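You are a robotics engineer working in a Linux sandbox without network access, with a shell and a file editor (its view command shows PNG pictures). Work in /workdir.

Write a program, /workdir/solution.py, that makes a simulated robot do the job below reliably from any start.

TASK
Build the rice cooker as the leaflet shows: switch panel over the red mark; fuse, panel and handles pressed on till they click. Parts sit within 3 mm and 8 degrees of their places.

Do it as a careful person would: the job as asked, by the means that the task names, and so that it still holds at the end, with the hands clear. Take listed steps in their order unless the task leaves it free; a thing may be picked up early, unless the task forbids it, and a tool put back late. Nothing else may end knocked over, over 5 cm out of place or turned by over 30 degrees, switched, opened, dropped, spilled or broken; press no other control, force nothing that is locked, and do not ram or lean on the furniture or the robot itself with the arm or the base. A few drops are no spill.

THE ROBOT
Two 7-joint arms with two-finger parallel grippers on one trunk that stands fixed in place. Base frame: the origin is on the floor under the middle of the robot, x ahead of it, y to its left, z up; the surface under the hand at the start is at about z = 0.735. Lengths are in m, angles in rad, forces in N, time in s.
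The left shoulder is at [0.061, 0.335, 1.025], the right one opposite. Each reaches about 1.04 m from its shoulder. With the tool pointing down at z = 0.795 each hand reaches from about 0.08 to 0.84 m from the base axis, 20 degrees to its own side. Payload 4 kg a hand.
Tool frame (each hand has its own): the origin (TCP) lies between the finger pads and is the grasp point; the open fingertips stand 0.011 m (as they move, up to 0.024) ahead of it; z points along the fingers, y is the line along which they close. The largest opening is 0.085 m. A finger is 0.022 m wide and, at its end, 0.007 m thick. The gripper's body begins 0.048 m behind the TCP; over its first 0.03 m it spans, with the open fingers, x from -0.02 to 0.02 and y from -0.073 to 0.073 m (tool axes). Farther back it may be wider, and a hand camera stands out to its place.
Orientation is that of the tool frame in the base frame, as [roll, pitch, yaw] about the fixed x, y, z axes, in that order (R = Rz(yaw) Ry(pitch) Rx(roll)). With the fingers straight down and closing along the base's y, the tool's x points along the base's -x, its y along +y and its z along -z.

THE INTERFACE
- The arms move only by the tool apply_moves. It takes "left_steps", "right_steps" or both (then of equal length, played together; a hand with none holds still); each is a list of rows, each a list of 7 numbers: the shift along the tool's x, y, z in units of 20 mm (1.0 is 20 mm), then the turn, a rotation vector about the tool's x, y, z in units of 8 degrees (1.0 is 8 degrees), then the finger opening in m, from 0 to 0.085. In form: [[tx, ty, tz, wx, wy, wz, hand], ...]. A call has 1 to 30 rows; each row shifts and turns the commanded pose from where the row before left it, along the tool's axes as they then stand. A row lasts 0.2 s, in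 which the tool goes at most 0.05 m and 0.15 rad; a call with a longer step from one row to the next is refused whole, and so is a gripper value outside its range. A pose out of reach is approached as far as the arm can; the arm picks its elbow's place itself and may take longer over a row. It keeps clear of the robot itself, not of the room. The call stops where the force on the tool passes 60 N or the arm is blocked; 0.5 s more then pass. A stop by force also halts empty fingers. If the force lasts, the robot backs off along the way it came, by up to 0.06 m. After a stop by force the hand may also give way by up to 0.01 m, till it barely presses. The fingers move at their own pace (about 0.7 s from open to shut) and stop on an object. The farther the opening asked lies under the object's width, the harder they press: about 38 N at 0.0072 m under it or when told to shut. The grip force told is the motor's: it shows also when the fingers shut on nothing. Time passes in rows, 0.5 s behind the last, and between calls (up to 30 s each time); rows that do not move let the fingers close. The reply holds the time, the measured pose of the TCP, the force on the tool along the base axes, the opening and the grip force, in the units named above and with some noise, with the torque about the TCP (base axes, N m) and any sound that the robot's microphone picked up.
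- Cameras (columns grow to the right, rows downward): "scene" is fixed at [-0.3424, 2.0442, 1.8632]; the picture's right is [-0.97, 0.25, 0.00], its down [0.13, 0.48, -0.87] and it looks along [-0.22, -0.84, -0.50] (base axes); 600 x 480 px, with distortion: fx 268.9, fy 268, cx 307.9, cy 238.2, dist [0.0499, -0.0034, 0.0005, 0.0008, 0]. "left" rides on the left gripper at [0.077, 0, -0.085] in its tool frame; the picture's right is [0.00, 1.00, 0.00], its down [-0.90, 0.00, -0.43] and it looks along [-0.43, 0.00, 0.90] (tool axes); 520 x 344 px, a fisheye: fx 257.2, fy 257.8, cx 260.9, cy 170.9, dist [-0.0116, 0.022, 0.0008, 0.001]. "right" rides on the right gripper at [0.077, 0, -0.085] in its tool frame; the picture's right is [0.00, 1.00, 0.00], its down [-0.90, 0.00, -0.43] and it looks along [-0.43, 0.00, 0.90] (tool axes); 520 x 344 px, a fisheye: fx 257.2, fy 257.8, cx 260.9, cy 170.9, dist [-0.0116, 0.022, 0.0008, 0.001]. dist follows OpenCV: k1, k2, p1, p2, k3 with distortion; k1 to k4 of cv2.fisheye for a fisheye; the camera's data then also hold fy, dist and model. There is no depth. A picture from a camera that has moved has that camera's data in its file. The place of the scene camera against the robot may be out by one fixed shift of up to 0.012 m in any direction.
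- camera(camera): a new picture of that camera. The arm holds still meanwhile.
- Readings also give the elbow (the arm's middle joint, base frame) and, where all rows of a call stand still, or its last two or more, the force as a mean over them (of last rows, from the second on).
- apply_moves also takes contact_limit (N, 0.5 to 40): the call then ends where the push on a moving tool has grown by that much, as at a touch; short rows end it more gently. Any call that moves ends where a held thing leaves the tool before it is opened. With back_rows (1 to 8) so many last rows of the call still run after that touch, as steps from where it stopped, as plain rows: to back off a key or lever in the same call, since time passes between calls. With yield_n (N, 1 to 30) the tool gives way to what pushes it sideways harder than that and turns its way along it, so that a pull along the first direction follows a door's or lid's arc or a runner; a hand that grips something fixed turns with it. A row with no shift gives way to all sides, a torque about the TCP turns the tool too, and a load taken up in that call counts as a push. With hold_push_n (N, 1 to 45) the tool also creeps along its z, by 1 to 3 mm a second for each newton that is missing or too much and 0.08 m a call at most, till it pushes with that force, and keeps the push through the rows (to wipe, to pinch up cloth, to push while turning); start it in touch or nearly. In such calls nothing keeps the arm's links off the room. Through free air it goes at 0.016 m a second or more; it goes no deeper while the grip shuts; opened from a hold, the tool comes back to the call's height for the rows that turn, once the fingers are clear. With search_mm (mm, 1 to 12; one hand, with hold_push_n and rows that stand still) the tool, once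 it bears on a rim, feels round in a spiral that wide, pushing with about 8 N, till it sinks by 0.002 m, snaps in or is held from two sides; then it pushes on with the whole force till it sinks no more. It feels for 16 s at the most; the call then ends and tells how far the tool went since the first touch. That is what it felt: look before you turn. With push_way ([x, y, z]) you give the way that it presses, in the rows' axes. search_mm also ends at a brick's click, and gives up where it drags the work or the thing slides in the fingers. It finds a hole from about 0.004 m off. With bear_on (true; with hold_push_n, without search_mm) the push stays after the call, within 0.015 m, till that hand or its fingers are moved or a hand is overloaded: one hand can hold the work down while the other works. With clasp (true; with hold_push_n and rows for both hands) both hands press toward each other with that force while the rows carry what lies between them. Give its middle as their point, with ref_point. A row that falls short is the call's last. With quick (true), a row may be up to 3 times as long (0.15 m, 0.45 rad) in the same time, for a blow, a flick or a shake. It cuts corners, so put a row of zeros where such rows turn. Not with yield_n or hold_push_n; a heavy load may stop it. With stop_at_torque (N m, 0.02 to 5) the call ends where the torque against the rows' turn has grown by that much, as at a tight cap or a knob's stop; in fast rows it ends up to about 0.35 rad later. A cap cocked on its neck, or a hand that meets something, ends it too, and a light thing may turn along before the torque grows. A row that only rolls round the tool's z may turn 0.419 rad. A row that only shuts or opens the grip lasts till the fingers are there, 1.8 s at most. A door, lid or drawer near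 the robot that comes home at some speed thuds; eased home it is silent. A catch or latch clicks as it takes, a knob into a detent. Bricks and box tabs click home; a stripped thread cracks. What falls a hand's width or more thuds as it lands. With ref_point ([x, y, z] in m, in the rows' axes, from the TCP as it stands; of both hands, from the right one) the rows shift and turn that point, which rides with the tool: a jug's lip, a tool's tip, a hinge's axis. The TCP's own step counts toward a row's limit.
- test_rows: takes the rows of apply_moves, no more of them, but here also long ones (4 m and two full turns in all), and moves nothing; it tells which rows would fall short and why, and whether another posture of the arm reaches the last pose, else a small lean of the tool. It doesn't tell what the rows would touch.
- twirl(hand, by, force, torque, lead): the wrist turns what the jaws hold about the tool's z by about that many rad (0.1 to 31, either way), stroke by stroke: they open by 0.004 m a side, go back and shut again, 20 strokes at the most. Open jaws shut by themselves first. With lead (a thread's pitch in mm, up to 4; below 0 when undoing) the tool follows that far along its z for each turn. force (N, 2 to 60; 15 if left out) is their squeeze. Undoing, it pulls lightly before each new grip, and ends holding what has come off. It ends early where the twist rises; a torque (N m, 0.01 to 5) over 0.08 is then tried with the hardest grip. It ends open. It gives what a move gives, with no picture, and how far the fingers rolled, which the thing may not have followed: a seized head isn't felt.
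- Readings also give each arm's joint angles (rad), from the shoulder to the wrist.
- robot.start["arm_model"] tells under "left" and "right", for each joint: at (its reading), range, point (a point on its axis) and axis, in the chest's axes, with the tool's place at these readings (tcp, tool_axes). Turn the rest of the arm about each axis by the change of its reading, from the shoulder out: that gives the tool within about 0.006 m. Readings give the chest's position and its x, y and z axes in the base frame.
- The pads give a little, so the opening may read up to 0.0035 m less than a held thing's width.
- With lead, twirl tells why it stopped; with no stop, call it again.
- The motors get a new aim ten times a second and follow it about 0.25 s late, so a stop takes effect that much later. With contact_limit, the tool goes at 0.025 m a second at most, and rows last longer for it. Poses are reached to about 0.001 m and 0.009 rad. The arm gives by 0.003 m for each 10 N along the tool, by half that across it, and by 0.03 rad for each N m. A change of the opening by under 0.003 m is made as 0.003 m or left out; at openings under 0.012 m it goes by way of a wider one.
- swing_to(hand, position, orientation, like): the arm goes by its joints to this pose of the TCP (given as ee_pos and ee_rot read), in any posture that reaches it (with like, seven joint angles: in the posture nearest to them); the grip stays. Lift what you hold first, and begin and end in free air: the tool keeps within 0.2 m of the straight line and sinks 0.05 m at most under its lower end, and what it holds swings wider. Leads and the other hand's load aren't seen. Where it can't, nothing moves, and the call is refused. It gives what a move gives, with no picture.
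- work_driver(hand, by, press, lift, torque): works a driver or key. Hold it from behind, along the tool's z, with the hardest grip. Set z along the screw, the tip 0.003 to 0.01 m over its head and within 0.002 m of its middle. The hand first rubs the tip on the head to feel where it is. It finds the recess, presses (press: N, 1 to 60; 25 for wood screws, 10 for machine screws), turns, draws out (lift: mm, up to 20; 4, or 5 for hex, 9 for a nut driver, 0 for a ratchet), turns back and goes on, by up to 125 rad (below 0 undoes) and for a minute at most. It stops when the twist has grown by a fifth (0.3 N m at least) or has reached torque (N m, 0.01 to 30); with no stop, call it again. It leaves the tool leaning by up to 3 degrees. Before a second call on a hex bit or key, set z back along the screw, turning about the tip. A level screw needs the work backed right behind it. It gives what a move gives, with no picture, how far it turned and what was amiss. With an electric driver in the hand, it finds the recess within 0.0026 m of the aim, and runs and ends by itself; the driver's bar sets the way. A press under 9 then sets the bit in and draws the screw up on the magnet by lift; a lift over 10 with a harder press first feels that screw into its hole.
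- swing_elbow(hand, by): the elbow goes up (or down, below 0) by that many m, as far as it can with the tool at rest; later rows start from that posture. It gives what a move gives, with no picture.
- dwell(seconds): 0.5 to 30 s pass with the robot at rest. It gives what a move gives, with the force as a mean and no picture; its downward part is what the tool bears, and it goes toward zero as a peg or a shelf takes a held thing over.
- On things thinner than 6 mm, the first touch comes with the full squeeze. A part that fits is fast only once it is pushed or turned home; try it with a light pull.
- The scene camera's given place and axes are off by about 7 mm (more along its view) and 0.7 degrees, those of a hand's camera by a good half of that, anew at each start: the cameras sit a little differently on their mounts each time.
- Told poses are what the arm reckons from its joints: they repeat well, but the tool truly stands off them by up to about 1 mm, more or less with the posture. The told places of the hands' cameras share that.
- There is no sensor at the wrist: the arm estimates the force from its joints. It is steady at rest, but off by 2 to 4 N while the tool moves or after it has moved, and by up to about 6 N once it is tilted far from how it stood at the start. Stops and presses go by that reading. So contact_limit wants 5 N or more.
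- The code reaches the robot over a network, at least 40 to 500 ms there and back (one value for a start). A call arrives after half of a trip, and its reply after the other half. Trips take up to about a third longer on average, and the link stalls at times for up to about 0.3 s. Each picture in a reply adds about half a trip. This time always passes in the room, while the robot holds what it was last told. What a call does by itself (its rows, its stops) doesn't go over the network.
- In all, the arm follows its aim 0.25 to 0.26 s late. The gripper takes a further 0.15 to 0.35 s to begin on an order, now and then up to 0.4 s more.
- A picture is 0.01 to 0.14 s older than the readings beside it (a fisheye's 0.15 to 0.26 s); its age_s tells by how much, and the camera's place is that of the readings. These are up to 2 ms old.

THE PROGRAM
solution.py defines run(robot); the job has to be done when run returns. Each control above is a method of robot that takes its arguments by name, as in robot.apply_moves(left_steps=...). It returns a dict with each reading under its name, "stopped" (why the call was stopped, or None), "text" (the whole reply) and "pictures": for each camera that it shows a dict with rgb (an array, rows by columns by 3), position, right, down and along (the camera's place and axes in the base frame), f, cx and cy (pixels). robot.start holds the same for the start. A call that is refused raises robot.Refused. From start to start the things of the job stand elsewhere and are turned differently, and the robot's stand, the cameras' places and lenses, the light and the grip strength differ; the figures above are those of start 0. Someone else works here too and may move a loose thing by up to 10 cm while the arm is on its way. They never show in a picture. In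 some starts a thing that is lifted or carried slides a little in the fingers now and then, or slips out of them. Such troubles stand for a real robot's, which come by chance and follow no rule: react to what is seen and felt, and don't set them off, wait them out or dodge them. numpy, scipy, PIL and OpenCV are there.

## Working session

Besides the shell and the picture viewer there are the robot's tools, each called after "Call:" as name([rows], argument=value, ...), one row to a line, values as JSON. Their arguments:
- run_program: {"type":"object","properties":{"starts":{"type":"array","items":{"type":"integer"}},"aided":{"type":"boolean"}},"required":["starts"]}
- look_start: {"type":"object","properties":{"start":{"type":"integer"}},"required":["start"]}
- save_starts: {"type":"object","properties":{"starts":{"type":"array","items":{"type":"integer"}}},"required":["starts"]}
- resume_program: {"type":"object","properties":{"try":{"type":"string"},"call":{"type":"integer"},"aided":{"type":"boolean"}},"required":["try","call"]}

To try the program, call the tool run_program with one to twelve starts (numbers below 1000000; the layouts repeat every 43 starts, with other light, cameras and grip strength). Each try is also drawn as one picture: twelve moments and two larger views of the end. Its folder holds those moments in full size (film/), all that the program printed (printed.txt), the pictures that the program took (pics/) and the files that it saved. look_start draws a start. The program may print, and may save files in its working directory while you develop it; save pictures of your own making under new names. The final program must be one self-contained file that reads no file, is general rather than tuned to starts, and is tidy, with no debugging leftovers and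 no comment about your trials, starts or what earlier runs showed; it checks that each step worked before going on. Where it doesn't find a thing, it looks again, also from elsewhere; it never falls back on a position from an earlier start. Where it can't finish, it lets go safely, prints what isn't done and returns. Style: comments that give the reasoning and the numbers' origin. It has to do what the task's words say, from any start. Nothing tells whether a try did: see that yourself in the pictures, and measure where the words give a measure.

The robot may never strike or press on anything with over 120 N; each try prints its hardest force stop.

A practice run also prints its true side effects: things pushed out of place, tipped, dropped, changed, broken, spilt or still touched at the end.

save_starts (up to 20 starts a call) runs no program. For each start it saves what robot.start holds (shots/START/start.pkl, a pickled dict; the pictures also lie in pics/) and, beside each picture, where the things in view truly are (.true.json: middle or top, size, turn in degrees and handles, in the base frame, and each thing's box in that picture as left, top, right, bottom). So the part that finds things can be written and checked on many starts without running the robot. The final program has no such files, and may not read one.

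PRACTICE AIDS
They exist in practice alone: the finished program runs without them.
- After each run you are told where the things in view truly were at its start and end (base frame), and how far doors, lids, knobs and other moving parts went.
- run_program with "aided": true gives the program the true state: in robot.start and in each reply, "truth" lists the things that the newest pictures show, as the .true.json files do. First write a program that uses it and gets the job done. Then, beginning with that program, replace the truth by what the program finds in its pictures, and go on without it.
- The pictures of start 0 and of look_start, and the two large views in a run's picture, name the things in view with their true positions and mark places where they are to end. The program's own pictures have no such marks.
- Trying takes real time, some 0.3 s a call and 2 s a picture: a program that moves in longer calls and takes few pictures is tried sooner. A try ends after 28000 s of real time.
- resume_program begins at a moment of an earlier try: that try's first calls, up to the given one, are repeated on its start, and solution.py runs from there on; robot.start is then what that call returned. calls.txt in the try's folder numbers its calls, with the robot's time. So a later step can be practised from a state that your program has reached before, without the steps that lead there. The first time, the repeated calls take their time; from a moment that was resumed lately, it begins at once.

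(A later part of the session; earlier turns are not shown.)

```bash
cd /workdir; cat src/p3_arm.py src/p4_plan.py
```

```text
# ---------------------------------------------------------------- arms

OPEN = 85 * MM
STRETCH = 0.725         # shoulder to wrist: 10 mm short of a straight arm
FOLDED = 0.315          # the same with the elbow 0.2 rad short of its limit
PACE, TURNING = 45 * MM, 0.14                 # a row may take 50 mm and 0.15 rad
TOUCH = 6               # N: the least contact that the arm tells from its own motion
FINGERS_DOWN = np.diag([-1.0, 1, -1])


def tool_axes(heading, lean=(0, 0, 0)):
    """Fingers down with the camera facing along the heading, then leant by a level turn."""
    return turn(lean) @ turn(heading * Z) @ FINGERS_DOWN


def heading_and_lean(pose):
    hinge = np.cross(-Z, pose[:3, 2])
    lean = unit(hinge) * np.arctan2(np.linalg.norm(hinge), -pose[2, 2])
    level = turn(-lean) @ pose[:3, :3] @ FINGERS_DOWN
    return np.arctan2(level[1, 0], level[0, 0]), lean


def glide(start, end, laps=0, pace=PACE):
    """Poses, one a row, on the straight line; laps adds whole turns to the shortest turn."""
    (heading, lean), (last_heading, last_lean) = heading_and_lean(start), heading_and_lean(end)
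    swing = (last_heading - heading + np.pi) % (2 * np.pi) - np.pi + 2 * np.pi * laps
    shift, tip = end[:3, 3] - start[:3, 3], last_lean - lean
    count = 1 + int(max(np.linalg.norm(shift) / pace, np.hypot(swing, np.linalg.norm(tip)) / TURNING))
    return [frame(start[:3, 3] + share * shift, tool_axes(heading + share * swing, lean + share * tip))
            for share in np.arange(1, count + 1) / count]


class Chain:
    """The joints of one arm, from the robot's own model of it."""

    def __init__(self, model, chest):
        self.zero, self.limits = np.array(model["at"]), np.array(model["range"])
        self.axes = unit(np.array(model["axis"]) @ chest[:3, :3].T)
        self.points = carry(chest, np.array(model["point"]))
        self.tool = chest @ frame(
            model["tcp"], Rotation.from_matrix(np.transpose(model["tool_axes"])).as_matrix())
        self.shoulder = self.points[1]
        self.upper_arm, self.forearm = np.linalg.norm(self.points[[3, 5]] - self.points[[1, 3]], axis=1)
        # A straight wrist loses a way of turning, so it keeps to the side that it is bent to.
        self.limits[5, int(self.zero[5] < 0)] = 0

    def forward(self, angles):
        """The tool's pose, and a point and the direction of each joint's axis."""
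        rotation, shift, points, axes = np.eye(3), np.zeros(3), [], []
        for axis, point, change in zip(self.axes, self.points, angles - self.zero):
            points.append(rotation @ point + shift)
            axes.append(rotation @ axis)
            rotation = rotation @ turn(axis * change)
            shift = points[-1] - rotation @ point
        return frame(shift, rotation) @ self.tool, np.array(points), np.array(axes)

    def follow(self, angles, poses, spare):
        """The joint angles and elbow places on the way through these poses, or None where a
        joint gets nearer to its limit than spare. Like the robot, it moves the joints least."""
        least = np.minimum(self.limits[:, 0] + spare, angles - 0.01)
        most = np.maximum(self.limits[:, 1] - spare, angles + 0.01)
        elbows = []
        for pose in poses:
            for _ in range(2):
                tool, points, axes = self.forward(angles)
                miss = np.r_[pose[:3, 3] - tool[:3, 3],
                             cv2.Rodrigues(pose[:3, :3] @ tool[:3, :3].T)[0][:, 0]]
                rates = np.c_[np.cross(axes, tool[:3, 3] - points), axes]
                angles = angles + rates @ np.linalg.solve(rates.T @ rates + 1e-4 * np.eye(6), miss)
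            if np.any(angles < least) or np.any(angles > most):
                return None
            elbows.append(points[3])
        return angles, np.array(elbows)

    def wrist(self, poses):
        """The way from the shoulder to the wrist."""
        return poses[..., :3, 3] - WRIST * poses[..., :3, 2] - self.shoulder

    def leeway(self, poses):
        """How far the arm, elbow up, is from too straight or too folded at each of these poses.
        The wrist's bend has to lie between 0.3 and 1.85 rad; a radian of it counts as 0.15 m."""
        along, length = unit(self.wrist(poses)), np.linalg.norm(self.wrist(poses), axis=-1)
        droop = np.arccos(np.clip((self.forearm ** 2 + length ** 2 - self.upper_arm ** 2)
                                  / (2 * self.forearm * length), -1, 1))[..., None]
        forearm = np.cos(droop) * along - np.sin(droop) * unit(Z - along * along[..., 2:])
        bend = np.arccos(np.clip((forearm * poses[..., :3, 2]).sum(-1), -1, 1))
        return np.min([STRETCH - length, length - FOLDED, 0.15 * (bend - 0.3), 0.15 * (1.85 - bend)], axis=0)

    def drawn_in(self, pose):
        """The pose, shifted level toward the shoulder as far as is needed to reach it."""
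        out = self.wrist(pose)
        excess = np.linalg.norm(out[:2]) - np.sqrt(max(STRETCH ** 2 - out[2] ** 2, 0))
        return frame(-max(excess, 0) * unit(out * (1, 1, 0))) @ pose


class Hand:
    """One arm with its gripper and camera."""

    def __init__(self, robot, side):
        self.robot, self.side, self.eye = robot, side, Eye()
        start = robot.start
        self.chain = Chain(start["arm_model"][side],
                           frame(start["chest position"], np.transpose(start["chest axes"])))
        # What it carries, that thing's pose in the tool, its width there, and where it was taken.
        self.load = self.hold = self.width = self.origin = None
        self.clicked = False
        self.read(start)
        self.aim, self.asked = self.pose, OPEN
        self.shot = Shot(start["pictures"][side], self.eye, OPEN)

    def read(self, reply):
        def own(name):
            return np.array(reply[f"{self.side}_{name}"])

        self.pose = frame(own("ee_pos"), Rotation.from_euler("xyz", own("ee_rot")).as_matrix())
        self.angles, self.opening, self.stopped = own("joint angles"), float(own("opening")), reply["stopped"]
        self.clicked |= any(sound in reply.get("heard", "") for sound in ("snap", "click"))
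        if self.load:
            self.load.pose = self.pose @ self.hold

    def _send(self, poses, **options):
        """One call that goes through the poses, one a row."""
        rows = []
        for before, after in zip([self.aim] + poses, poses):
            step = inverse(before) @ after
            rows.append([*(step[:3, 3] / (20 * MM)).tolist(),
                         *(turn_vector(step[:3, :3]) / (8 * DEG)).tolist(), float(self.asked)])
        self.read(self.robot.apply_moves(**{f"{self.side}_steps": rows}, **options))
        self.aim = self.pose if self.stopped else poses[-1]

    def play(self, poses):
        """Go through the poses in free air."""
        for first in range(0, len(poses), 30):
            self._send(poses[first:first + 30])
            if self.stopped:
                raise Trouble(f"the {self.side} hand was {self.stopped}")
            # Rows count from the commanded pose, which the arm trails by up to 0.5 mm. So the
            # aim is kept by reckoning, and only drawn toward the readings.
            trail = self.pose[:3, 3] - self.aim[:3, 3]
            trust = 1 if np.linalg.norm(trail) > 1.5 * MM else 0.25
            twist = turn_vector(self.pose[:3, :3] @ self.aim[:3, :3].T)
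            self.aim = nudged(self.aim, trust * np.r_[trail, twist], np.eye(3), self.aim[:3, 3])

    def ease_to(self, pose, pace=8 * MM):
        """A slow straight move with two rows of rest, that ends within 0.3 mm."""
        self.play(glide(self.aim, pose, pace=pace) + [pose, pose])

    def sink_to(self, height, pace):
        """Go straight down to this height, or to the first touch; it ends without pressing."""
        line = self.aim
        poses = glide(line, raised(line, height - line[2, 3]), pace=pace)
        for first in range(0, len(poses), 30):
            self._send(poses[first:first + 30], contact_limit=TOUCH)
            if self.stopped:
                self.aim = raised(line, self.pose[2, 3] - line[2, 3])
                return
        if self.pose[2, 3] > height + MM:
            self._send([raised(self.aim, self.pose[2, 3] - height - 0.5 * MM)])

    def push(self, force, **search):
        """Press straight down with this force for some seconds; the push ends with the call."""
        self._send([self.aim] * 8, hold_push_n=force, push_way=(-self.aim[2, :3]).tolist(), **search)
        self.aim = self.pose

    def grip(self, opening):
        self.asked = np.clip(opening, 0, OPEN)
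        self._send([self.aim] * 2)

    def lift_elbow(self):
        """The elbow creeps sideways from move to move; at its highest it is clear of the wall."""
        elbow, wrist = self.chain.forward(self.angles)[1][[3, 5]] - self.chain.shoulder
        if abs(elbow @ unit(np.cross(wrist, Z))) > 60 * MM:
            self.read(self.robot.swing_elbow(hand=self.side, by=0.2))
            self.aim = self.pose

    def look(self):
        self.shot = Shot(self.robot.camera(camera=self.side)["pictures"][self.side], self.eye, self.opening)
        return self.shot


# ---------------------------------------------------------------- ways through the room

WIDE_BERTH = 18 * MM    # kept from everything on the way over the bench
SPARE = 0.2             # rad that a plan leaves each joint short of its limit
OVER_ALL = 140 * MM     # the tool point's height at which the fingers clear the shell by as much


class Bench:
    """All that is known to stand on and around the bench."""

    def __init__(self, hands):
        self.hands, self.mat, self.furniture, self.things = hands, None, [], []

    def furnish(self, mat):
        self.mat = mat
        self.furniture = [Thing(WALL, mat), Thing(NEXT_PLACE, mat), Thing(LEAFLET, mat @ LEAFLET_ON_MAT)]

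    def besides(self, *things):
        return [thing for thing in self.things if thing not in things]

    def above(self, x, y, z, heading):
        """A pose of the tool over the mat; from its middle in mm, heading in degrees."""
        return self.mat @ frame(np.array([x, y, z]) * MM, tool_axes(heading * DEG))

    def home(self, hand):
        """Where a hand waits while the other one works: aside, but far enough out that the
        upper arm does not stand upright, where the shoulder's joints line up."""
        return self.above(-200, 520, 170, -90) if hand.side == "left" else self.above(-225, -250, 170, 90)

    def gap(self, hand, poses, balls, ignore=None):
        """The least distance (up to 30 mm) of these balls, riding on the tool, from anything."""
        poses = np.array(poses)
        points = (balls[:, :3] @ poses[:, :3, :3].transpose(0, 2, 1) + poses[:, None, :3, 3]).reshape(-1, 3)
        radii = np.tile(balls[:, 3], len(poses))
        idle = [Thing(IDLE_HAND, frame(self.home(other)[:3, 3])) for other in self.hands if other is not hand]
        least = min(30 * MM, (points[:, 2] - radii).min() - BENCH_Z)
        for thing in self.besides(ignore) + self.furniture + idle:
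            local = carry(inverse(thing.pose), points)
            near = np.maximum(thing.kind.low - local, local - thing.kind.high).max(1) - radii < least
            if near.any():
                # Parts may stand close to the wall, which is drawn 10 mm too near: it needs less berth.
                least = min(least, (thing.distance(points[near]) - radii[near]).min() * (6 if thing.kind is WALL else 1))
        return least

    def follow(self, hand, angles, poses, spare):
        """The joint angles after these poses, or None if a joint or the wall is in the way."""
        if np.linalg.norm(hand.chain.wrist(np.array(poses)), axis=1).max() > STRETCH + 3 * MM:
            return None
        result = hand.chain.follow(angles, poses, spare)
        if result and self.furniture[0].distance(result[1]).min() > 70 * MM:
            return result[0]
        return None

    def way(self, hand, start, angles, goal, opening, load=None, hold=None, spare=SPARE):
        """Legs (up, over, down) as low as is safe, and the joint angles at their end; or None."""
        balls = hand_balls(opening)
        if load:
            balls = np.vstack([balls, np.c_[carry(hold, load.kind.skin), np.zeros(len(load.kind.skin))]])

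        def clear(first, last, laps, margin):
            return self.gap(hand, [first] + glide(first, last, laps, 12 * MM), balls, load) >= margin

        tight = min(0.5 * MM, self.gap(hand, [start, goal], balls, load) - 0.5 * MM)
        # A load is carried low, where a slip does least harm. An empty hand goes over the tallest
        # part, since someone may have moved it.
        lowest = min(start[2, 3], goal[2, 3]) if load else BENCH_Z + OVER_ALL
        for laps in (0, 1, -1):
            if self.follow(hand, angles, [*map(hand.chain.drawn_in, glide(start, goal, laps))], spare) is None:
                continue
            for level in np.arange(lowest, BENCH_Z + 0.36, 15 * MM):
                first, last = (hand.chain.drawn_in(raised(pose, max(level - pose[2, 3], 0)))
                               for pose in (start, goal))
                if not (clear(first, last, laps, WIDE_BERTH) and clear(start, first, 0, tight)
                        and clear(last, goal, 0, tight)):
                    continue
                legs = [glide(start, first), [*map(hand.chain.drawn_in, glide(first, last, laps))],
                        glide(last, goal)]
                legs = [leg for leg, before in zip(legs, (start, first, last))
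                        if not np.allclose(leg[-1], before, atol=1e-4)]
                end = self.follow(hand, angles, sum(legs, [start]), spare)
                if end is not None:
                    return legs, end
        return None


# ---------------------------------------------------------------- choosing hand and grip

ROOMY = 1.5             # the crowding of a hand that has 3.5 mm of room
HOVER = 45 * MM         # from this far above its grip the hand looks at a part once more
Grip = namedtuple("Grip", "pose width opening cost")      # pose: the tool's, in the part's frame
Move = namedtuple("Move", "thing hand grip goal")
TURNED = [np.eye(3), ON_SIDE, ON_SIDE.T, ON_SIDE @ ON_SIDE]       # the rests that a part is turned to


def up_of(pose):
    """Which of its own axes points up."""
    return tuple(np.round(pose[2, :3]))


def level_grips(kind, pinch, up):
    """Fingertip places, tool axes and costs for lifting a part and setting it down as it is.
    The hand leans only about the line along which the fingers close, so the pads stay flat."""
    heights = kind.skin @ up
    for y, lean in itertools.product((pinch.direction, -pinch.direction), (0, 7, -7, 14, -14, 21, -21, 28, -28)):
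        z = -np.cos(lean * DEG) * up - np.sin(lean * DEG) * np.cross(y, up)
        # The leaning pad's lower corner goes as deep as the bite allows.
        lowest = max(heights.max() - kind.bite, heights.min() + 1.5 * MM)
        depth = heights.max() - lowest - PAD * abs(np.sin(lean * DEG))
        if depth > 2.5 * MM:
            # The pad's middle line crosses the pinch half way down the gripped stretch.
            crossing = pinch.point + (heights.max() - depth / 2 - pinch.point @ up) * up
            yield crossing - z * depth / 2 / (z @ up), y, z, pinch.cost + abs(lean) / 20


def tipping_grips(kind, pinch, up, up_after):
    """The same for a quarter turn: the hand leans by about half of it at either end."""
    for y, lean in itertools.product((pinch.direction, -pinch.direction), (35, 40, 45, 50, 55)):
        z = -np.cos(lean * DEG) * up - np.sin(lean * DEG) * up_after
        lowest = [max((kind.skin @ axis).max() - 25 * MM, (kind.skin @ axis).min() + 1.5 * MM)
                  + PAD * abs(np.cross(y, z) @ axis) for axis in (up, up_after)]
        yield np.linalg.solve([up, up_after, y], [*lowest, pinch.point @ y]), y, z, 0


@cache
def grips(kind, up, up_after):
    """The grips for lifting a part with one of its axes up and setting it down with the same
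    or the next one up."""
    up, up_after, found = np.array(up), np.array(up_after), []
    for pinch in kind.pinches:
        slant = max(abs(pinch.direction @ up), abs(pinch.direction @ up_after))
        if pinch.cost and abs((pinch.point - kind.middle) @ up) > 4.5 * MM:
            continue
        if slant < 0.1 and up @ up_after > 0.5:
            options = level_grips(kind, pinch, up)
        elif slant < 0.1 and up @ up_after > -0.5 and not pinch.cost:
            options = tipping_grips(kind, pinch, up, up_after)
        elif kind is POT and up @ Z > 0.5 < up_after @ Z:
            z = unit(np.cross(pinch.direction, np.cross(pinch.direction, Z)))
            options = [(pinch.point, side * pinch.direction, z, 0) for side in (1, -1)]
        else:
            continue
        opening = min(pinch.width + kind.spare, OPEN)
        balls = hand_balls(opening)
        for tip, y, z, cost in options:
            pose = frame(tip - tip_ahead(pinch.width) * z, np.array([np.cross(y, z), y, z]).T)
            if (kind.distance(carry(pose, balls[:, :3])) - balls[:, 3]).min() > 1 * MM:
                found.append(Grip(pose, pinch.width, opening, cost))
    return found


@contextmanager
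def supposing(thing, pose):
    """For planning: the thing stands at this pose meanwhile."""
    before, thing.pose = thing.pose, pose
    try:
        yield
    finally:
        thing.pose = before


class Planner:
    def __init__(self, bench):
        self.bench = bench

    def crowding(self, hand, thing, pose, opening):
        """The cost of bringing the fingers straight down to this pose: nil with 8 mm of room."""
        balls = hand_balls(opening)
        if self.bench.gap(hand, [pose], balls, thing) < 0.5 * MM:
            return np.inf
        gap = self.bench.gap(hand, [raised(pose, h * MM) for h in (6, 14, 24, 34, 45, 60, 80)], balls, thing)
        return np.inf if gap < 1.5 * MM else max(8 * MM - gap, 0) / (3 * MM)

    def strain(self, hand, poses, hover):
        """The cost of the arm's posture over each of these poses: nil with 40 mm of leeway."""
        leeway = np.minimum(hand.chain.leeway(poses), hand.chain.leeway(raised(poses, hover)))
        return np.where(leeway > 4 * MM, np.maximum(1 - leeway / (40 * MM), 0), np.inf)

    def liftable(self, thing, crowded=np.inf):
        """Whether a hand gets at the thing where it lies, less crowded than that."""
        up = up_of(thing.pose)
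        return any(self.strain(hand, thing.pose @ grip.pose, HOVER) < np.inf
                   and self.crowding(hand, thing, thing.pose @ grip.pose, grip.opening) < crowded
                   for grip in grips(thing.kind, up, up) for hand in self.bench.hands)

    def visit(self, hand, start, angles, end, hover, *held):
        """The joint angles after going over this pose, down to it and up again; or None."""
        above = raised(end, hover)
        way = self.bench.way(hand, start, angles, above, *held)
        return way and self.bench.follow(hand, way[1], glide(above, end) + glide(end, above), SPARE)

    def moves(self, thing, goals, hover=HOVER, extra=0):
        """The moves that bring the thing to one of the goals in one grip: the best for each goal,
        the cheapest first. Room and joints are checked only for those that come to the top.
        The goals have the same side up; extra is what each costs of itself."""
        options = grips(thing.kind, up_of(thing.pose), up_of(goals[0]))
        if not options:
            return
        picks = thing.pose @ np.array([grip.pose for grip in options])
        puts = np.array(goals)[:, None] @ np.array([grip.pose for grip in options])
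        swings = np.array([apart(thing.pose, goal)[1] for goal in goals])
        queue = []
        for side, hand in enumerate(self.bench.hands):
            costs = ((0.2 * swings + extra)[:, None] + self.strain(hand, puts, hover) + self.strain(hand, picks, HOVER)
                     + [grip.cost + 0.1 * apart(hand.aim, pick)[1] for grip, pick in zip(options, picks)])
            queue += [(costs[goal, grip], False, side, goal, grip) for goal, grip in np.argwhere(costs < np.inf)]
        heapq.heapify(queue)

        @cache
        def pick_crowding(hand, grip):
            return self.crowding(hand, thing, picks[grip], options[grip].opening)

        @cache
        def lifted(hand, grip):
            return self.visit(hand, hand.aim, hand.angles, picks[grip], HOVER, options[grip].opening)

        done, failures = set(), 0
        while queue and failures < 40:
            cost, checked, side, goal, grip = heapq.heappop(queue)
            hand, put, width = self.bench.hands[side], puts[goal, grip], options[grip].width
            if goal in done or pick_crowding(hand, grip) == np.inf:
                continue
            if not checked:
                cost += pick_crowding(hand, grip) + self.crowding(hand, thing, put, width + thing.kind.release)
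                if cost < np.inf:
                    heapq.heappush(queue, (cost, True, side, goal, grip))
            elif lifted(hand, grip) is not None:
                angles = self.visit(hand, raised(picks[grip], HOVER), lifted(hand, grip), put, hover,
                                    width, thing, inverse(options[grip].pose))
                if angles is not None and self.bench.way(hand, raised(put, hover), angles, self.bench.home(hand), width):
                    done.add(goal)
                    yield Move(thing, hand, options[grip], goals[goal])
                else:
                    failures += 1

    def free_spots(self, thing):
        """Places on the bench with room around them, best where both hands reach well."""
        grid = np.array(list(itertools.product(range(-260, 121, 20), range(-280, 301, 20), [10]))) * MM
        places = carry(self.bench.mat, grid)
        # The hands need 70 mm around the base for their work.
        room = np.min([np.linalg.norm((places - other.middle)[:, :2], axis=1) - other.kind.high[0]
                       - (70 * MM if other.kind is BASE and thing.kind in LARGE else 0)
                       if other.kind in LARGE else other.distance(places)
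                       for other in self.bench.besides(thing) + self.bench.furniture], axis=0)
        room -= thing.kind.high[0] if thing.kind in LARGE else thing.kind.reach
        far = np.max([np.linalg.norm(places - hand.chain.shoulder, axis=1) for hand in self.bench.hands], axis=0)
        worth = np.minimum(room, 70 * MM) - 0.15 * far - 0.1 * np.linalg.norm(places - thing.middle, axis=1)
        spots = []
        for index in np.argsort(-worth):
            if room[index] > 12 * MM and all(np.linalg.norm(places[index, :2] - spot) > 70 * MM for spot in spots):
                spots.append(places[index, :2])
        return spots[:8]

    def set_downs(self, thing, rest):
        """Moves that lay the thing on a free spot, resting as given."""
        headings = np.arange(0, 360, 30) * DEG
        goals = [resting(thing.kind, *spot, heading, rest) for spot in self.free_spots(thing) for heading in headings]
        return self.moves(thing, goals, extra=0.7 * (np.arange(len(goals)) // len(headings))) if goals else iter(())

    def chain(self, thing, seats, hover, shifts):
        """The first move of a chain that seats the thing: quarter turns until it is the right way
        up, with so many plain shifts among them, and then the move to the seat. Or None."""
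        def turns_left(axes):
            return min(round(1 - axes[2, :3] @ seat[2, :3]) for seat in seats)

        start = thing.pose
        if turns_left(start) == 0 and shifts == 0:
            return next(self.moves(thing, [seat for seat in seats if up_of(seat) == up_of(start)], hover), None)
        options = [(rest, shifts) for rest in TURNED if turns_left(rest) == turns_left(start) - 1]
        if shifts:
            options.insert(0, (start[:3, :3], shifts - 1))
        for rest, shifts_left in options:
            for move in itertools.islice(self.set_downs(thing, rest), 14):
                with supposing(thing, move.goal):
                    if self.chain(thing, seats, hover, shifts_left):
                        return move
        return None

    def clearing(self, thing):
        """A move that takes a loose neighbour out of the way of a thing that is hemmed in."""
        loose = [other for other in self.bench.besides(thing) if other.host is None and other.kind is not BASE]
        for other in sorted(loose, key=lambda other: other.distance(thing.middle[None])[0])[:4]:
            with supposing(other, raised(other.pose, -1)):
                if not self.liftable(thing):
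                    continue
            for move in itertools.islice(self.set_downs(other, other.pose[:3, :3]), 40):
                with supposing(other, move.goal):
                    if self.liftable(thing, ROOMY):
                        return move
        return None

    def next_move(self, thing, seats, hover):
        liftable = self.liftable(thing)
        for shifts in range(3 if liftable else 0):
            move = self.chain(thing, seats, hover, shifts)
            if move:
                return move
        move = None if liftable else self.clearing(thing)
        if move is None:
            raise Trouble(f"no grip brings the {thing.kind.name} to its seat")
        return move
```

```bash
cd /workdir; cat src/p5_job.py
```

```text
# ---------------------------------------------------------------- the job

class Step:
    """A part's seat in the frame of its host, from how far above it is lined up, and how far it
    has to slide down by itself because the fingers cannot follow (all in mm)."""

    def __init__(self, kind, host, x=0, y=0, z=0, degrees=0, hover=28, drop=0, clicks=False):
        self.kind, self.host, self.clicks = kind, host, clicks
        self.seat = frame(np.array([x, y, z]) * MM, turn(degrees * DEG * Z))
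        self.hover, self.drop = hover * MM, drop * MM


# The order of the leaflet.
STEPS = [
    *[Step(POST, BASE, *pin, 8) for pin in PIN_CIRCLE],
    Step(FUSE, BASE, *SOCKET, 8, clicks=True),
    Step(LEVER, BASE, z=8, hover=32),
    Step(SPRING, BASE, z=16),
    Step(PLATE, BASE, z=19.7),
    Step(SENSOR, BASE, z=28, drop=5),
    Step(SHELL, BASE, z=16, hover=40),
    *[Step(HANDLE, SHELL, side * SIDE_BLADE, 0, SIDE_LEDGE + 2.3, 90, clicks=True) for side in (1, -1)],
    Step(PANEL, SHELL, 0, -FRONT_BLADE, FRONT_LEDGE + 2, hover=32, clicks=True),
    Step(POT, SHELL, z=23, hover=88, drop=8),
    Step(LID, SHELL, z=105, hover=45),
]

# Where the right hand looks from (x and y from the mat's middle in mm, heading in degrees);
# the left hand does so in mirror image. Every part shows in three or more pictures of a round.
LOOKOUTS = [[(-140, -195, 90), (10, 5, 90), (-70, -45, 180), (10, -175, 270)],
            [(-200, -100, 140), (-40, -230, 170), (70, -90, 225), (-150, -20, 250)]]
CLOSE = (5, 4, 3, 2, 1.5)                     # search widths in pixels for a close picture
GIVE = 0.9 * MM                               # of the pads, while they press a part on something
HOME = 4.2 * MM     # the arm backs off a touch by up to 3 mm; the shallowest seat is 6 mm deep
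# Where a part is tried next if it stays on the rim of its seat, in mm along the tool's x and y.
TRIALS = [(0, 0), (0, 0), (-1.3, 0), (1.3, 0), (0, 1.2), (0, -1.2)]
TRIES = 7                                     # for each step


class Job:
    def __init__(self, robot):
        self.left, self.right = self.hands = [Hand(robot, side) for side in ("left", "right")]
        self.bench = Bench(self.hands)
        self.planner = Planner(self.bench)
        self.rounds = 0

    def all(self, kind):
        return [thing for thing in self.bench.things if thing.kind is kind]

    def the(self, kind):
        if not self.all(kind):
            raise Trouble(f"the {kind.name} is not in sight")
        return self.all(kind)[0]

    def around(self, thing):
        return self.bench.besides(thing) + self.bench.furniture

    def steps_left(self):
        return [step for step in STEPS if not any(thing.step is step for thing in self.bench.things)]

    # ------------------------------------------------------------ getting about

    def travel(self, hand, goal):
        # Near a joint's limit the robot can still help itself with its elbow.
        for spare in (SPARE, 0.05, -0.3):
            way = self.bench.way(hand, hand.aim, hand.angles, goal, max(hand.asked, hand.opening),
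                                 hand.load, hand.hold, spare)
            if way:
                break
        else:
            raise Trouble(f"the {hand.side} hand has no clear way")
        for leg in way[0]:
            hand.play(leg)

    def park(self, hand):
        if apart(hand.aim, self.bench.home(hand))[0] > 10 * MM:
            self.travel(hand, self.bench.home(hand))

    def use(self, hand):
        """Only one hand is over the work at a time."""
        self.park(self.left if hand is self.right else self.right)

    def approach(self, hand, goal, opening):
        """Bring an empty hand down to the goal, after a look from above, and take a picture."""
        self.use(hand)
        hand.asked = opening
        self.travel(hand, hand.chain.drawn_in(raised(goal, max(BENCH_Z + OVER_ALL - goal[2, 3], 0))))
        self.check_loose_things(hand.look())
        self.travel(hand, goal)
        hand.play([hand.aim] * 2)
        return hand.look()

    # ------------------------------------------------------------ looking over the bench

    def find_bench(self):
        """The blue mat tells where the work lies; the hands rise until they see enough of it."""
        for _ in range(3):
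            mat = find_mat([hand.shot for hand in self.hands])
            if mat is not None:
                return self.bench.furnish(mat)
            for hand in self.hands:
                hand.ease_to(hand.chain.drawn_in(raised(hand.aim, 60 * MM)))
                hand.look()
        raise Trouble("the work mat is not in sight")

    def look_around(self):
        shots = []
        for hand, side in ((self.right, 1), (self.left, -1)):
            self.use(hand)
            hand.lift_elbow()
            hand.asked = OPEN
            for x, y, heading in LOOKOUTS[self.rounds % len(LOOKOUTS)]:
                self.travel(hand, hand.chain.drawn_in(self.bench.above(x, side * y, 240, side * heading)))
                shots.append(hand.look())
        self.rounds += 1
        return shots

    def take_stock(self):
        """Look over the whole bench: forget what is no longer in its place, find what is missing.
        While something stays missing, more pictures are taken from elsewhere."""
        bench, shots = self.bench, []
        if not bench.furniture:
            self.find_bench()
            shots = [hand.shot for hand in self.hands]
        for _ in LOOKOUTS:
            shots += self.look_around()
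            if not bench.things:
                pads = [find_pads(hand.eye, shots) for hand in self.hands]
                for kind in LARGE:
                    bench.things += itertools.islice(candidates(kind, bench.mat, shots, self.around(None)), 1)
                calibrate(bench.things, shots, bench.furniture, pads)
            bench.things = [thing for thing in bench.things if thing.host or self.still_there(thing, shots)]
            for kind in COUNTS:
                self.search(kind, shots)
            if len(bench.things) == sum(COUNTS.values()):
                return

    def still_there(self, thing, shots):
        if any(other.host is thing for other in self.bench.things):
            return True
        shots = nearest(shots, thing, 5)
        fit = settle(thing, shots, self.around(thing), 3 * MM, 3 * DEG)
        print("   still", thing.kind.name, np.round(fit, 2))  #dev
        return fit.share > CONVINCING and has_colour(thing, shots, self.around(thing))

    def search(self, kind, shots):
        """Find the parts of this kind that are missing."""
        missing, others, shares = COUNTS[kind] - len(self.all(kind)), self.around(None), {}
        if not missing:
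            return
        for thing in itertools.islice(candidates(kind, self.bench.mat, shots, others), missing + 2):
            if kind in LARGE:
                find_heading(thing, shots, others)
            shares[thing] = settle(thing, nearest(shots, thing, 5), others, 3 * MM).share
        for thing in sorted(shares, key=shares.get, reverse=True):
            if (len(self.all(kind)) < COUNTS[kind] and shares[thing] > CONVINCING
                    and not any(collide(thing, other) for other in self.bench.things)):
                self.bench.things.append(thing)
                found_note(thing, shares[thing])  #dev

    def check_loose_things(self, shot):
        """Someone may have moved a part into the hand's way; it is then missing from its place."""
        seen = []  #dev
        for thing in self.bench.things:
            points = carry(thing.pose, thing.kind.core)
            if (thing.host is None and np.linalg.norm(thing.middle - shot.place) < 0.25 + 2 * thing.kind.reach
                    and shot.shows(points, self.around(thing)).mean() > (0.4 if thing.kind in LARGE else 0.9)):
                with supposing(thing, thing.pose):
                    fit = refine([thing], [shot], self.around(thing), ON_BENCH / 2)
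                seen.append(f"{thing.kind.name.split()[-1]} {fit.share:.2f}/{fit.count}")  #dev
                if fit.count > 30 and fit.share < CONVINCING / 2:
                    raise Trouble(f"the {thing.kind.name} is not where it was")
        print("  check", ", ".join(x for x in seen if float(x.split()[1][:4]) < 0.6), f"({len(seen)})")  #dev

    # ------------------------------------------------------------ looking closely

    def look_at(self, thing, normal):
        """A picture of the thing's face with this normal, as close and as square as can be; or None."""
        points = carry(thing.pose, thing.kind.core)
        views = [(unit(np.r_[polar(1, bearing), slope]), bearing * DEG, distance * MM + thing.kind.reach)
                 for bearing in range(0, 360, 20) for slope in (0.85, 1.4) for distance in (115, 145, 180, 230)]
        hands = sorted(self.hands, key=lambda hand: np.linalg.norm(hand.aim[:3, 3] - thing.middle))
        for out, bearing, distance in sorted(views, key=lambda view: -view[0] @ normal / view[2]):
            for hand, twist, lean in itertools.product(hands, (0, 45, -45, 85, -85), (15, 0)):
                axes = tool_axes(bearing + twist * DEG, lean * DEG * unit(np.cross(Z, out)))
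                tool = frame(thing.middle + distance * out - axes @ CAMERA, axes)
                if (out @ normal > 0.45 and hand.chain.leeway(tool) > 0
                        and hand.shot.imagined_at(tool, OPEN).shows(points, self.around(thing)).mean() > 0.95
                        and self.bench.gap(hand, [tool], hand_balls(OPEN)) > 10 * MM
                        and self.bench.way(hand, hand.aim, hand.angles, tool, OPEN)):
                    return self.approach(hand, tool, OPEN)
        return None

    def read_faces(self, thing):
        """Look at a block from the sides that may bear its marks until it is clear how it lies.
        If it stays unclear, the likelier pose stands, and it is read again after its next move."""
        normals = [side * thing.pose[:3, :3] @ mark.normal for mark in thing.kind.marks for side in (1, -1)]
        sightings = []
        for normal in sorted(normals, key=lambda normal: (abs(normal[2]) > 0.5, normal[0])):
            shot = None if thing.faces_known else self.look_at(thing, normal)
            if shot:
                self.locate(thing, shot)
                sightings.append((shot, thing.middle))
                thing.faces_known = read_faces(thing, sightings, self.around(thing)) > 0.5
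                print("  faces", thing.faces_known, faces_truth(thing))  #dev

    def locate(self, thing, shot):
        """Fit a loose thing to a close picture."""
        before, others = thing.pose, self.around(thing)
        fit = settle(thing, [shot], others, 8 * MM, 8 * DEG)
        if apart(thing.pose, before)[0] > 5 * MM:         # the best fit may lie farther on
            fit = settle(thing, [shot], others, 12 * MM, 20 * DEG)
        note("loose", thing, fit, before, shot)  #dev
        if fit.share < CONVINCING or not has_colour(thing, [shot], others):
            thing.pose = before
            raise Trouble(f"the {thing.kind.name} is not where it was")

    def refit_host(self, host, shot):
        """Fit the part that takes the next one. It slides easily, so a poor fit starts a wider search."""
        before, others = host.pose, self.around(host)
        fit = refine([host], [shot], others, np.r_[2 * MM, 2 * MM, 0, 0, 0, 1 * DEG], reaches=CLOSE)
        if fit.count < 60:                                # the load hides it
            host.pose = before
            return
        if fit.share < 1.5 * CONVINCING:
            near, host.pose = host.pose, before
            wide = settle(host, [shot], others, 12 * MM, 6 * DEG)
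            fit, host.pose = (wide, host.pose) if wide.share > fit.share + 0.05 else (fit, near)
        note("host", host, fit, before, shot)  #dev
        if fit.share < CONVINCING:
            host.pose = before
            raise Trouble(f"the {host.kind.name} is not where it was")

    def refit_load(self, hand, shot):
        """Fit the load to the picture that also shows its seat, so that the camera's error cancels.
        A small part is mostly hidden by the fingers; it shows well only where it lies between
        them. A large one may have swung about its grip."""
        thing, axes = hand.load, shot.tool[:3, :3]
        before = thing.pose = shot.tool @ hand.hold
        others = self.around(thing)
        if thing.kind in LARGE:
            doubt = np.r_[1.5 * MM, 1 * MM, 1.5 * MM, 2 * DEG, 2 * DEG, 1 * DEG]
            fit = refine([thing], [shot], others, doubt, axes, reaches=CLOSE)
            if fit.share < CONVINCING:
                note("slid", thing, fit, before, shot, axes)  #dev
                thing.pose = before
                sweep(thing, [shot], others, {2: np.arange(-3, 13) * MM, 4: np.arange(-12, 13, 3) * DEG}, axes)
                fit = refine([thing], [shot], others, doubt, axes, reaches=CLOSE)
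            note("load", thing, fit, before, shot, axes)  #dev
            if fit.share < CONVINCING:
                thing.pose = before
                raise Trouble(f"the {thing.kind.name} is not in the fingers as it was taken")
        else:
            fit = refine([thing], [shot], others, np.r_[0, 0.7 * MM, 0, 0, 0, 0.7 * DEG], axes, reaches=(3, 2, 1.5))
            note("load", thing, fit, before, shot, axes)  #dev
        hand.hold = inverse(shot.tool) @ thing.pose

    def slide(self, hand, shot):
        """How far the load seems to have slid down between the pads."""
        thing, held = hand.load, shot.tool @ hand.hold
        with supposing(thing, held):
            sweep(thing, [shot], self.around(thing), {2: np.arange(0, -10, -1) * MM})
            print("  slide", round((held[2, 3] - thing.pose[2, 3]) / MM))  #dev
            return held[2, 3] - thing.pose[2, 3]

    def sits(self, thing, host, seat, shot):
        """Whether the picture shows the thing in its seat. Seen at a slant, a part that has stayed
        too high seems shifted as well."""
        others = self.around(thing)
        self.refit_host(host, shot)
        thing.pose = host.pose @ seat
        with supposing(thing, thing.pose):
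            doubt = np.r_[2 * MM, 2 * MM, 0, 0, 0, 0 if thing.kind.round else 3 * DEG]
            fit = refine([thing], [shot], others, doubt, reaches=CLOSE)
            note("seat", thing, fit, host.pose @ seat, shot)  #dev
            return fit.share > CONVINCING and apart(thing.pose, host.pose @ seat)[0] < 2.8 * MM

    # ------------------------------------------------------------ taking and giving

    def take(self, move):
        thing, hand, grip = move.thing, move.hand, move.grip
        self.locate(thing, self.approach(hand, raised(thing.pose @ grip.pose, HOVER), grip.opening))
        pick = thing.pose @ grip.pose
        if self.bench.gap(hand, [pick], hand_balls(grip.opening), thing) < -2 * MM:
            raise Trouble(f"the {thing.kind.name} lies too near its neighbour for this grip")
        hand.ease_to(raised(pick, 30 * MM))
        hand.sink_to(pick[2, 3], 3 * MM)
        if hand.stopped:
            raise Trouble(f"the fingers met something over the {thing.kind.name}")
        hand.grip(grip.width - 8 * MM)
        if abs(hand.opening - grip.width) > 3 * MM:
            raise Trouble(f"the fingers did not close on the {thing.kind.name}")
        hand.load, hand.hold = thing, inverse(hand.pose) @ raised(thing.pose, GIVE)
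        hand.width, hand.origin = grip.width, thing.pose
        hand.ease_to(raised(pick, 20 * MM), 4 * MM)
        self.refit_load(hand, hand.look())

    def let_go(self, hand):
        thing, hand.load = hand.load, None
        hand.grip(hand.opening + thing.kind.release)
        hand.ease_to(raised(hand.aim, HOVER))
        if self.bench.gap(hand, [hand.aim], hand_balls(OPEN), thing) > 5 * MM:
            hand.grip(OPEN)

    def lower(self, hand, goal):
        """Lower the load slowly, so that the parts' chamfers have time to guide it.
        Returns how far it stays above the goal."""
        height = (goal @ inverse(hand.hold))[2, 3]
        hand.sink_to(height - GIVE, 1.1 * MM)
        print("  lower", round((hand.pose[2, 3] - height) / MM, 1), bool(hand.stopped))  #dev
        return hand.pose[2, 3] - height

    def set_down(self, hand, goal):
        thing = hand.load
        self.travel(hand, raised(goal @ inverse(hand.hold), HOVER))
        hand.play([hand.aim] * 2)
        self.refit_load(hand, hand.look())
        hand.ease_to(raised(goal @ inverse(hand.hold), 14 * MM))
        self.lower(hand, goal)
        self.let_go(hand)
        thing.pose = goal
        self.locate(thing, hand.look())

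    def shift(self, move):
        tell(move, False)  #dev
        self.take(move)
        self.set_down(move.hand, move.goal)

    def insert(self, hand, step, host, seat):
        """Line the load up over its seat and lower it until it is home."""
        def over_seat(height):
            return raised(host.pose @ seat @ inverse(hand.hold), step.drop + height)

        self.travel(hand, over_seat(step.hover))
        hand.clicked = False
        for count, trial in enumerate(TRIALS):
            hand.ease_to(over_seat(step.hover))
            shot = hand.look()
            self.refit_load(hand, shot)
            self.refit_host(host, shot)
            slide = self.slide(hand, shot) if count else 0
            aside = hand.aim[:3, :2] @ trial * (MM, MM, 0)
            hand.ease_to(frame(aside) @ over_seat(step.hover - 4 * MM))
            if self.lower(hand, raised(host.pose @ seat, step.drop)) < HOME + slide or hand.clicked:
                return
            hand.ease_to(raised(hand.aim, 10 * MM), 3 * MM)
        raise Trouble(f"the {step.kind.name} does not go into its seat")

    def press_home(self, hand):
        """Press ever harder until it clicks; such catches take up to 30 N."""
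        for force in (14, 18, 22, 27, 32, 38):
            if not hand.clicked:
                hand.push(force)
                print("  push", force, hand.clicked)  #dev
        if not hand.clicked:
            raise Trouble(f"the {hand.load.kind.name} does not click")

    def seat(self, move, step, host):
        tell(move, True)  #dev
        thing, hand = move.thing, move.hand
        seat = inverse(host.pose) @ raised(move.goal, -step.drop)
        if step.kind is LID:                              # once in the hand, it hides the shell
            self.refit_host(host, self.approach(hand, raised(move.goal @ move.grip.pose, HOVER), move.grip.opening))
        self.take(move)
        self.insert(hand, step, host, seat)
        if step.clicks:
            self.press_home(hand)
        self.let_go(hand)
        thing.pose = host.pose @ seat
        if not (step.clicks or self.sits(thing, host, seat, hand.look())):
            shot = self.look_at(thing, Z)
            if not (shot and self.sits(thing, host, seat, shot)):
                raise Trouble(f"the {thing.kind.name} does not sit in its place")
        thing.host, thing.step = host, step
        thing.pose = host.pose @ seat

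    # ------------------------------------------------------------ the steps

    def make_way_for_shell(self, seat):
        """The shell in its seat may bar the way to a handle or the panel: fetch those forward now."""
        for thing in self.all(HANDLE) + self.all(PANEL):
            self.read_faces(thing)
            for _ in range(3):
                with supposing(self.the(SHELL), seat):
                    if self.planner.liftable(thing, ROOMY):
                        break
                move = next(self.planner.set_downs(thing, thing.pose[:3, :3]), None) or self.planner.clearing(thing)
                if move:
                    self.shift(move)

    def mount(self, step):
        host = self.the(step.host)
        if step.kind is SHELL:
            self.make_way_for_shell(host.pose @ step.seat)
        loose = [thing for thing in self.all(step.kind) if thing.host is None]
        if not loose:
            raise Trouble(f"the {step.kind.name} is not in sight")
        thing = min(loose, key=lambda thing: np.linalg.norm(thing.middle - carry(host.pose, step.seat[:3, 3])))
        for _ in range(8):
            snapshot(self, step)  #dev
            for hand in self.hands:
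                hand.lift_elbow()
            self.read_faces(thing)
            seats = [raised(host.pose @ step.seat @ alike, step.drop) for alike in step.kind.alike]
            move = self.planner.next_move(thing, seats, step.hover)
            if any(move.goal is seat for seat in seats):
                return self.seat(move, step, host)
            self.shift(move)
        raise Trouble(f"the {thing.kind.name} cannot be brought into position")

    def stand_clear(self, hand):
        """After a mishap: put back what the hand still holds, let go, and rise straight up."""
        thing = hand.load
        if thing and hand.opening > hand.width - 3 * MM:
            put = hand.origin @ inverse(hand.hold)
            self.travel(hand, raised(put, HOVER))
            hand.sink_to(put[2, 3] - 3 * MM, 2 * MM)
            self.let_go(hand)
            thing.pose = hand.origin
        elif thing:
            self.bench.things.remove(thing)
            hand.load = None
        elif hand.opening > hand.asked + MM:              # the fingers are shut on something
            hand.grip(hand.opening + 6 * MM)
        if hand.aim[2, 3] < BENCH_Z + OVER_ALL:
            hand.ease_to(hand.chain.drawn_in(raised(hand.aim, HOVER)))

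    def build(self, mishaps):
        """Work through the leaflet. After a mishap the bench is looked over anew."""
        troubles, sure = Counter(), bool(self.bench.things)
        while self.steps_left() and troubles[self.steps_left()[0]] < TRIES:
            step = self.steps_left()[0]
            try:
                if not sure:
                    for hand in self.hands:
                        self.stand_clear(hand)
                    self.take_stock()
                    sure = True
                else:
                    self.mount(step)
            except mishaps as mishap:
                print(f"{mishap}; looking again")
                troubles[step] += 1
                sure = False

    def withdraw(self, mishaps):
        """Leave the work with empty hands, well clear of it."""
        for hand in self.hands:
            with suppress(*mishaps):
                self.stand_clear(hand)
            if hand.load:                                 # no way back: set it down right here
                with suppress(*mishaps):
                    hand.sink_to(BENCH_Z, 2 * MM)
                    self.let_go(hand)
        for hand in sorted(self.hands, key=lambda hand: -hand.aim[2, 3]) if self.bench.furniture else []:
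            with suppress(*mishaps):
                self.park(hand)


def run(robot):
    job, mishaps = Job(robot), (Trouble, robot.Refused)
    job.build(mishaps)
    job.withdraw(mishaps)
    left = [step.kind.name for step in job.steps_left()]
    print("Not mounted: " + ", ".join(left) if left else "The rice cooker is built.")
```

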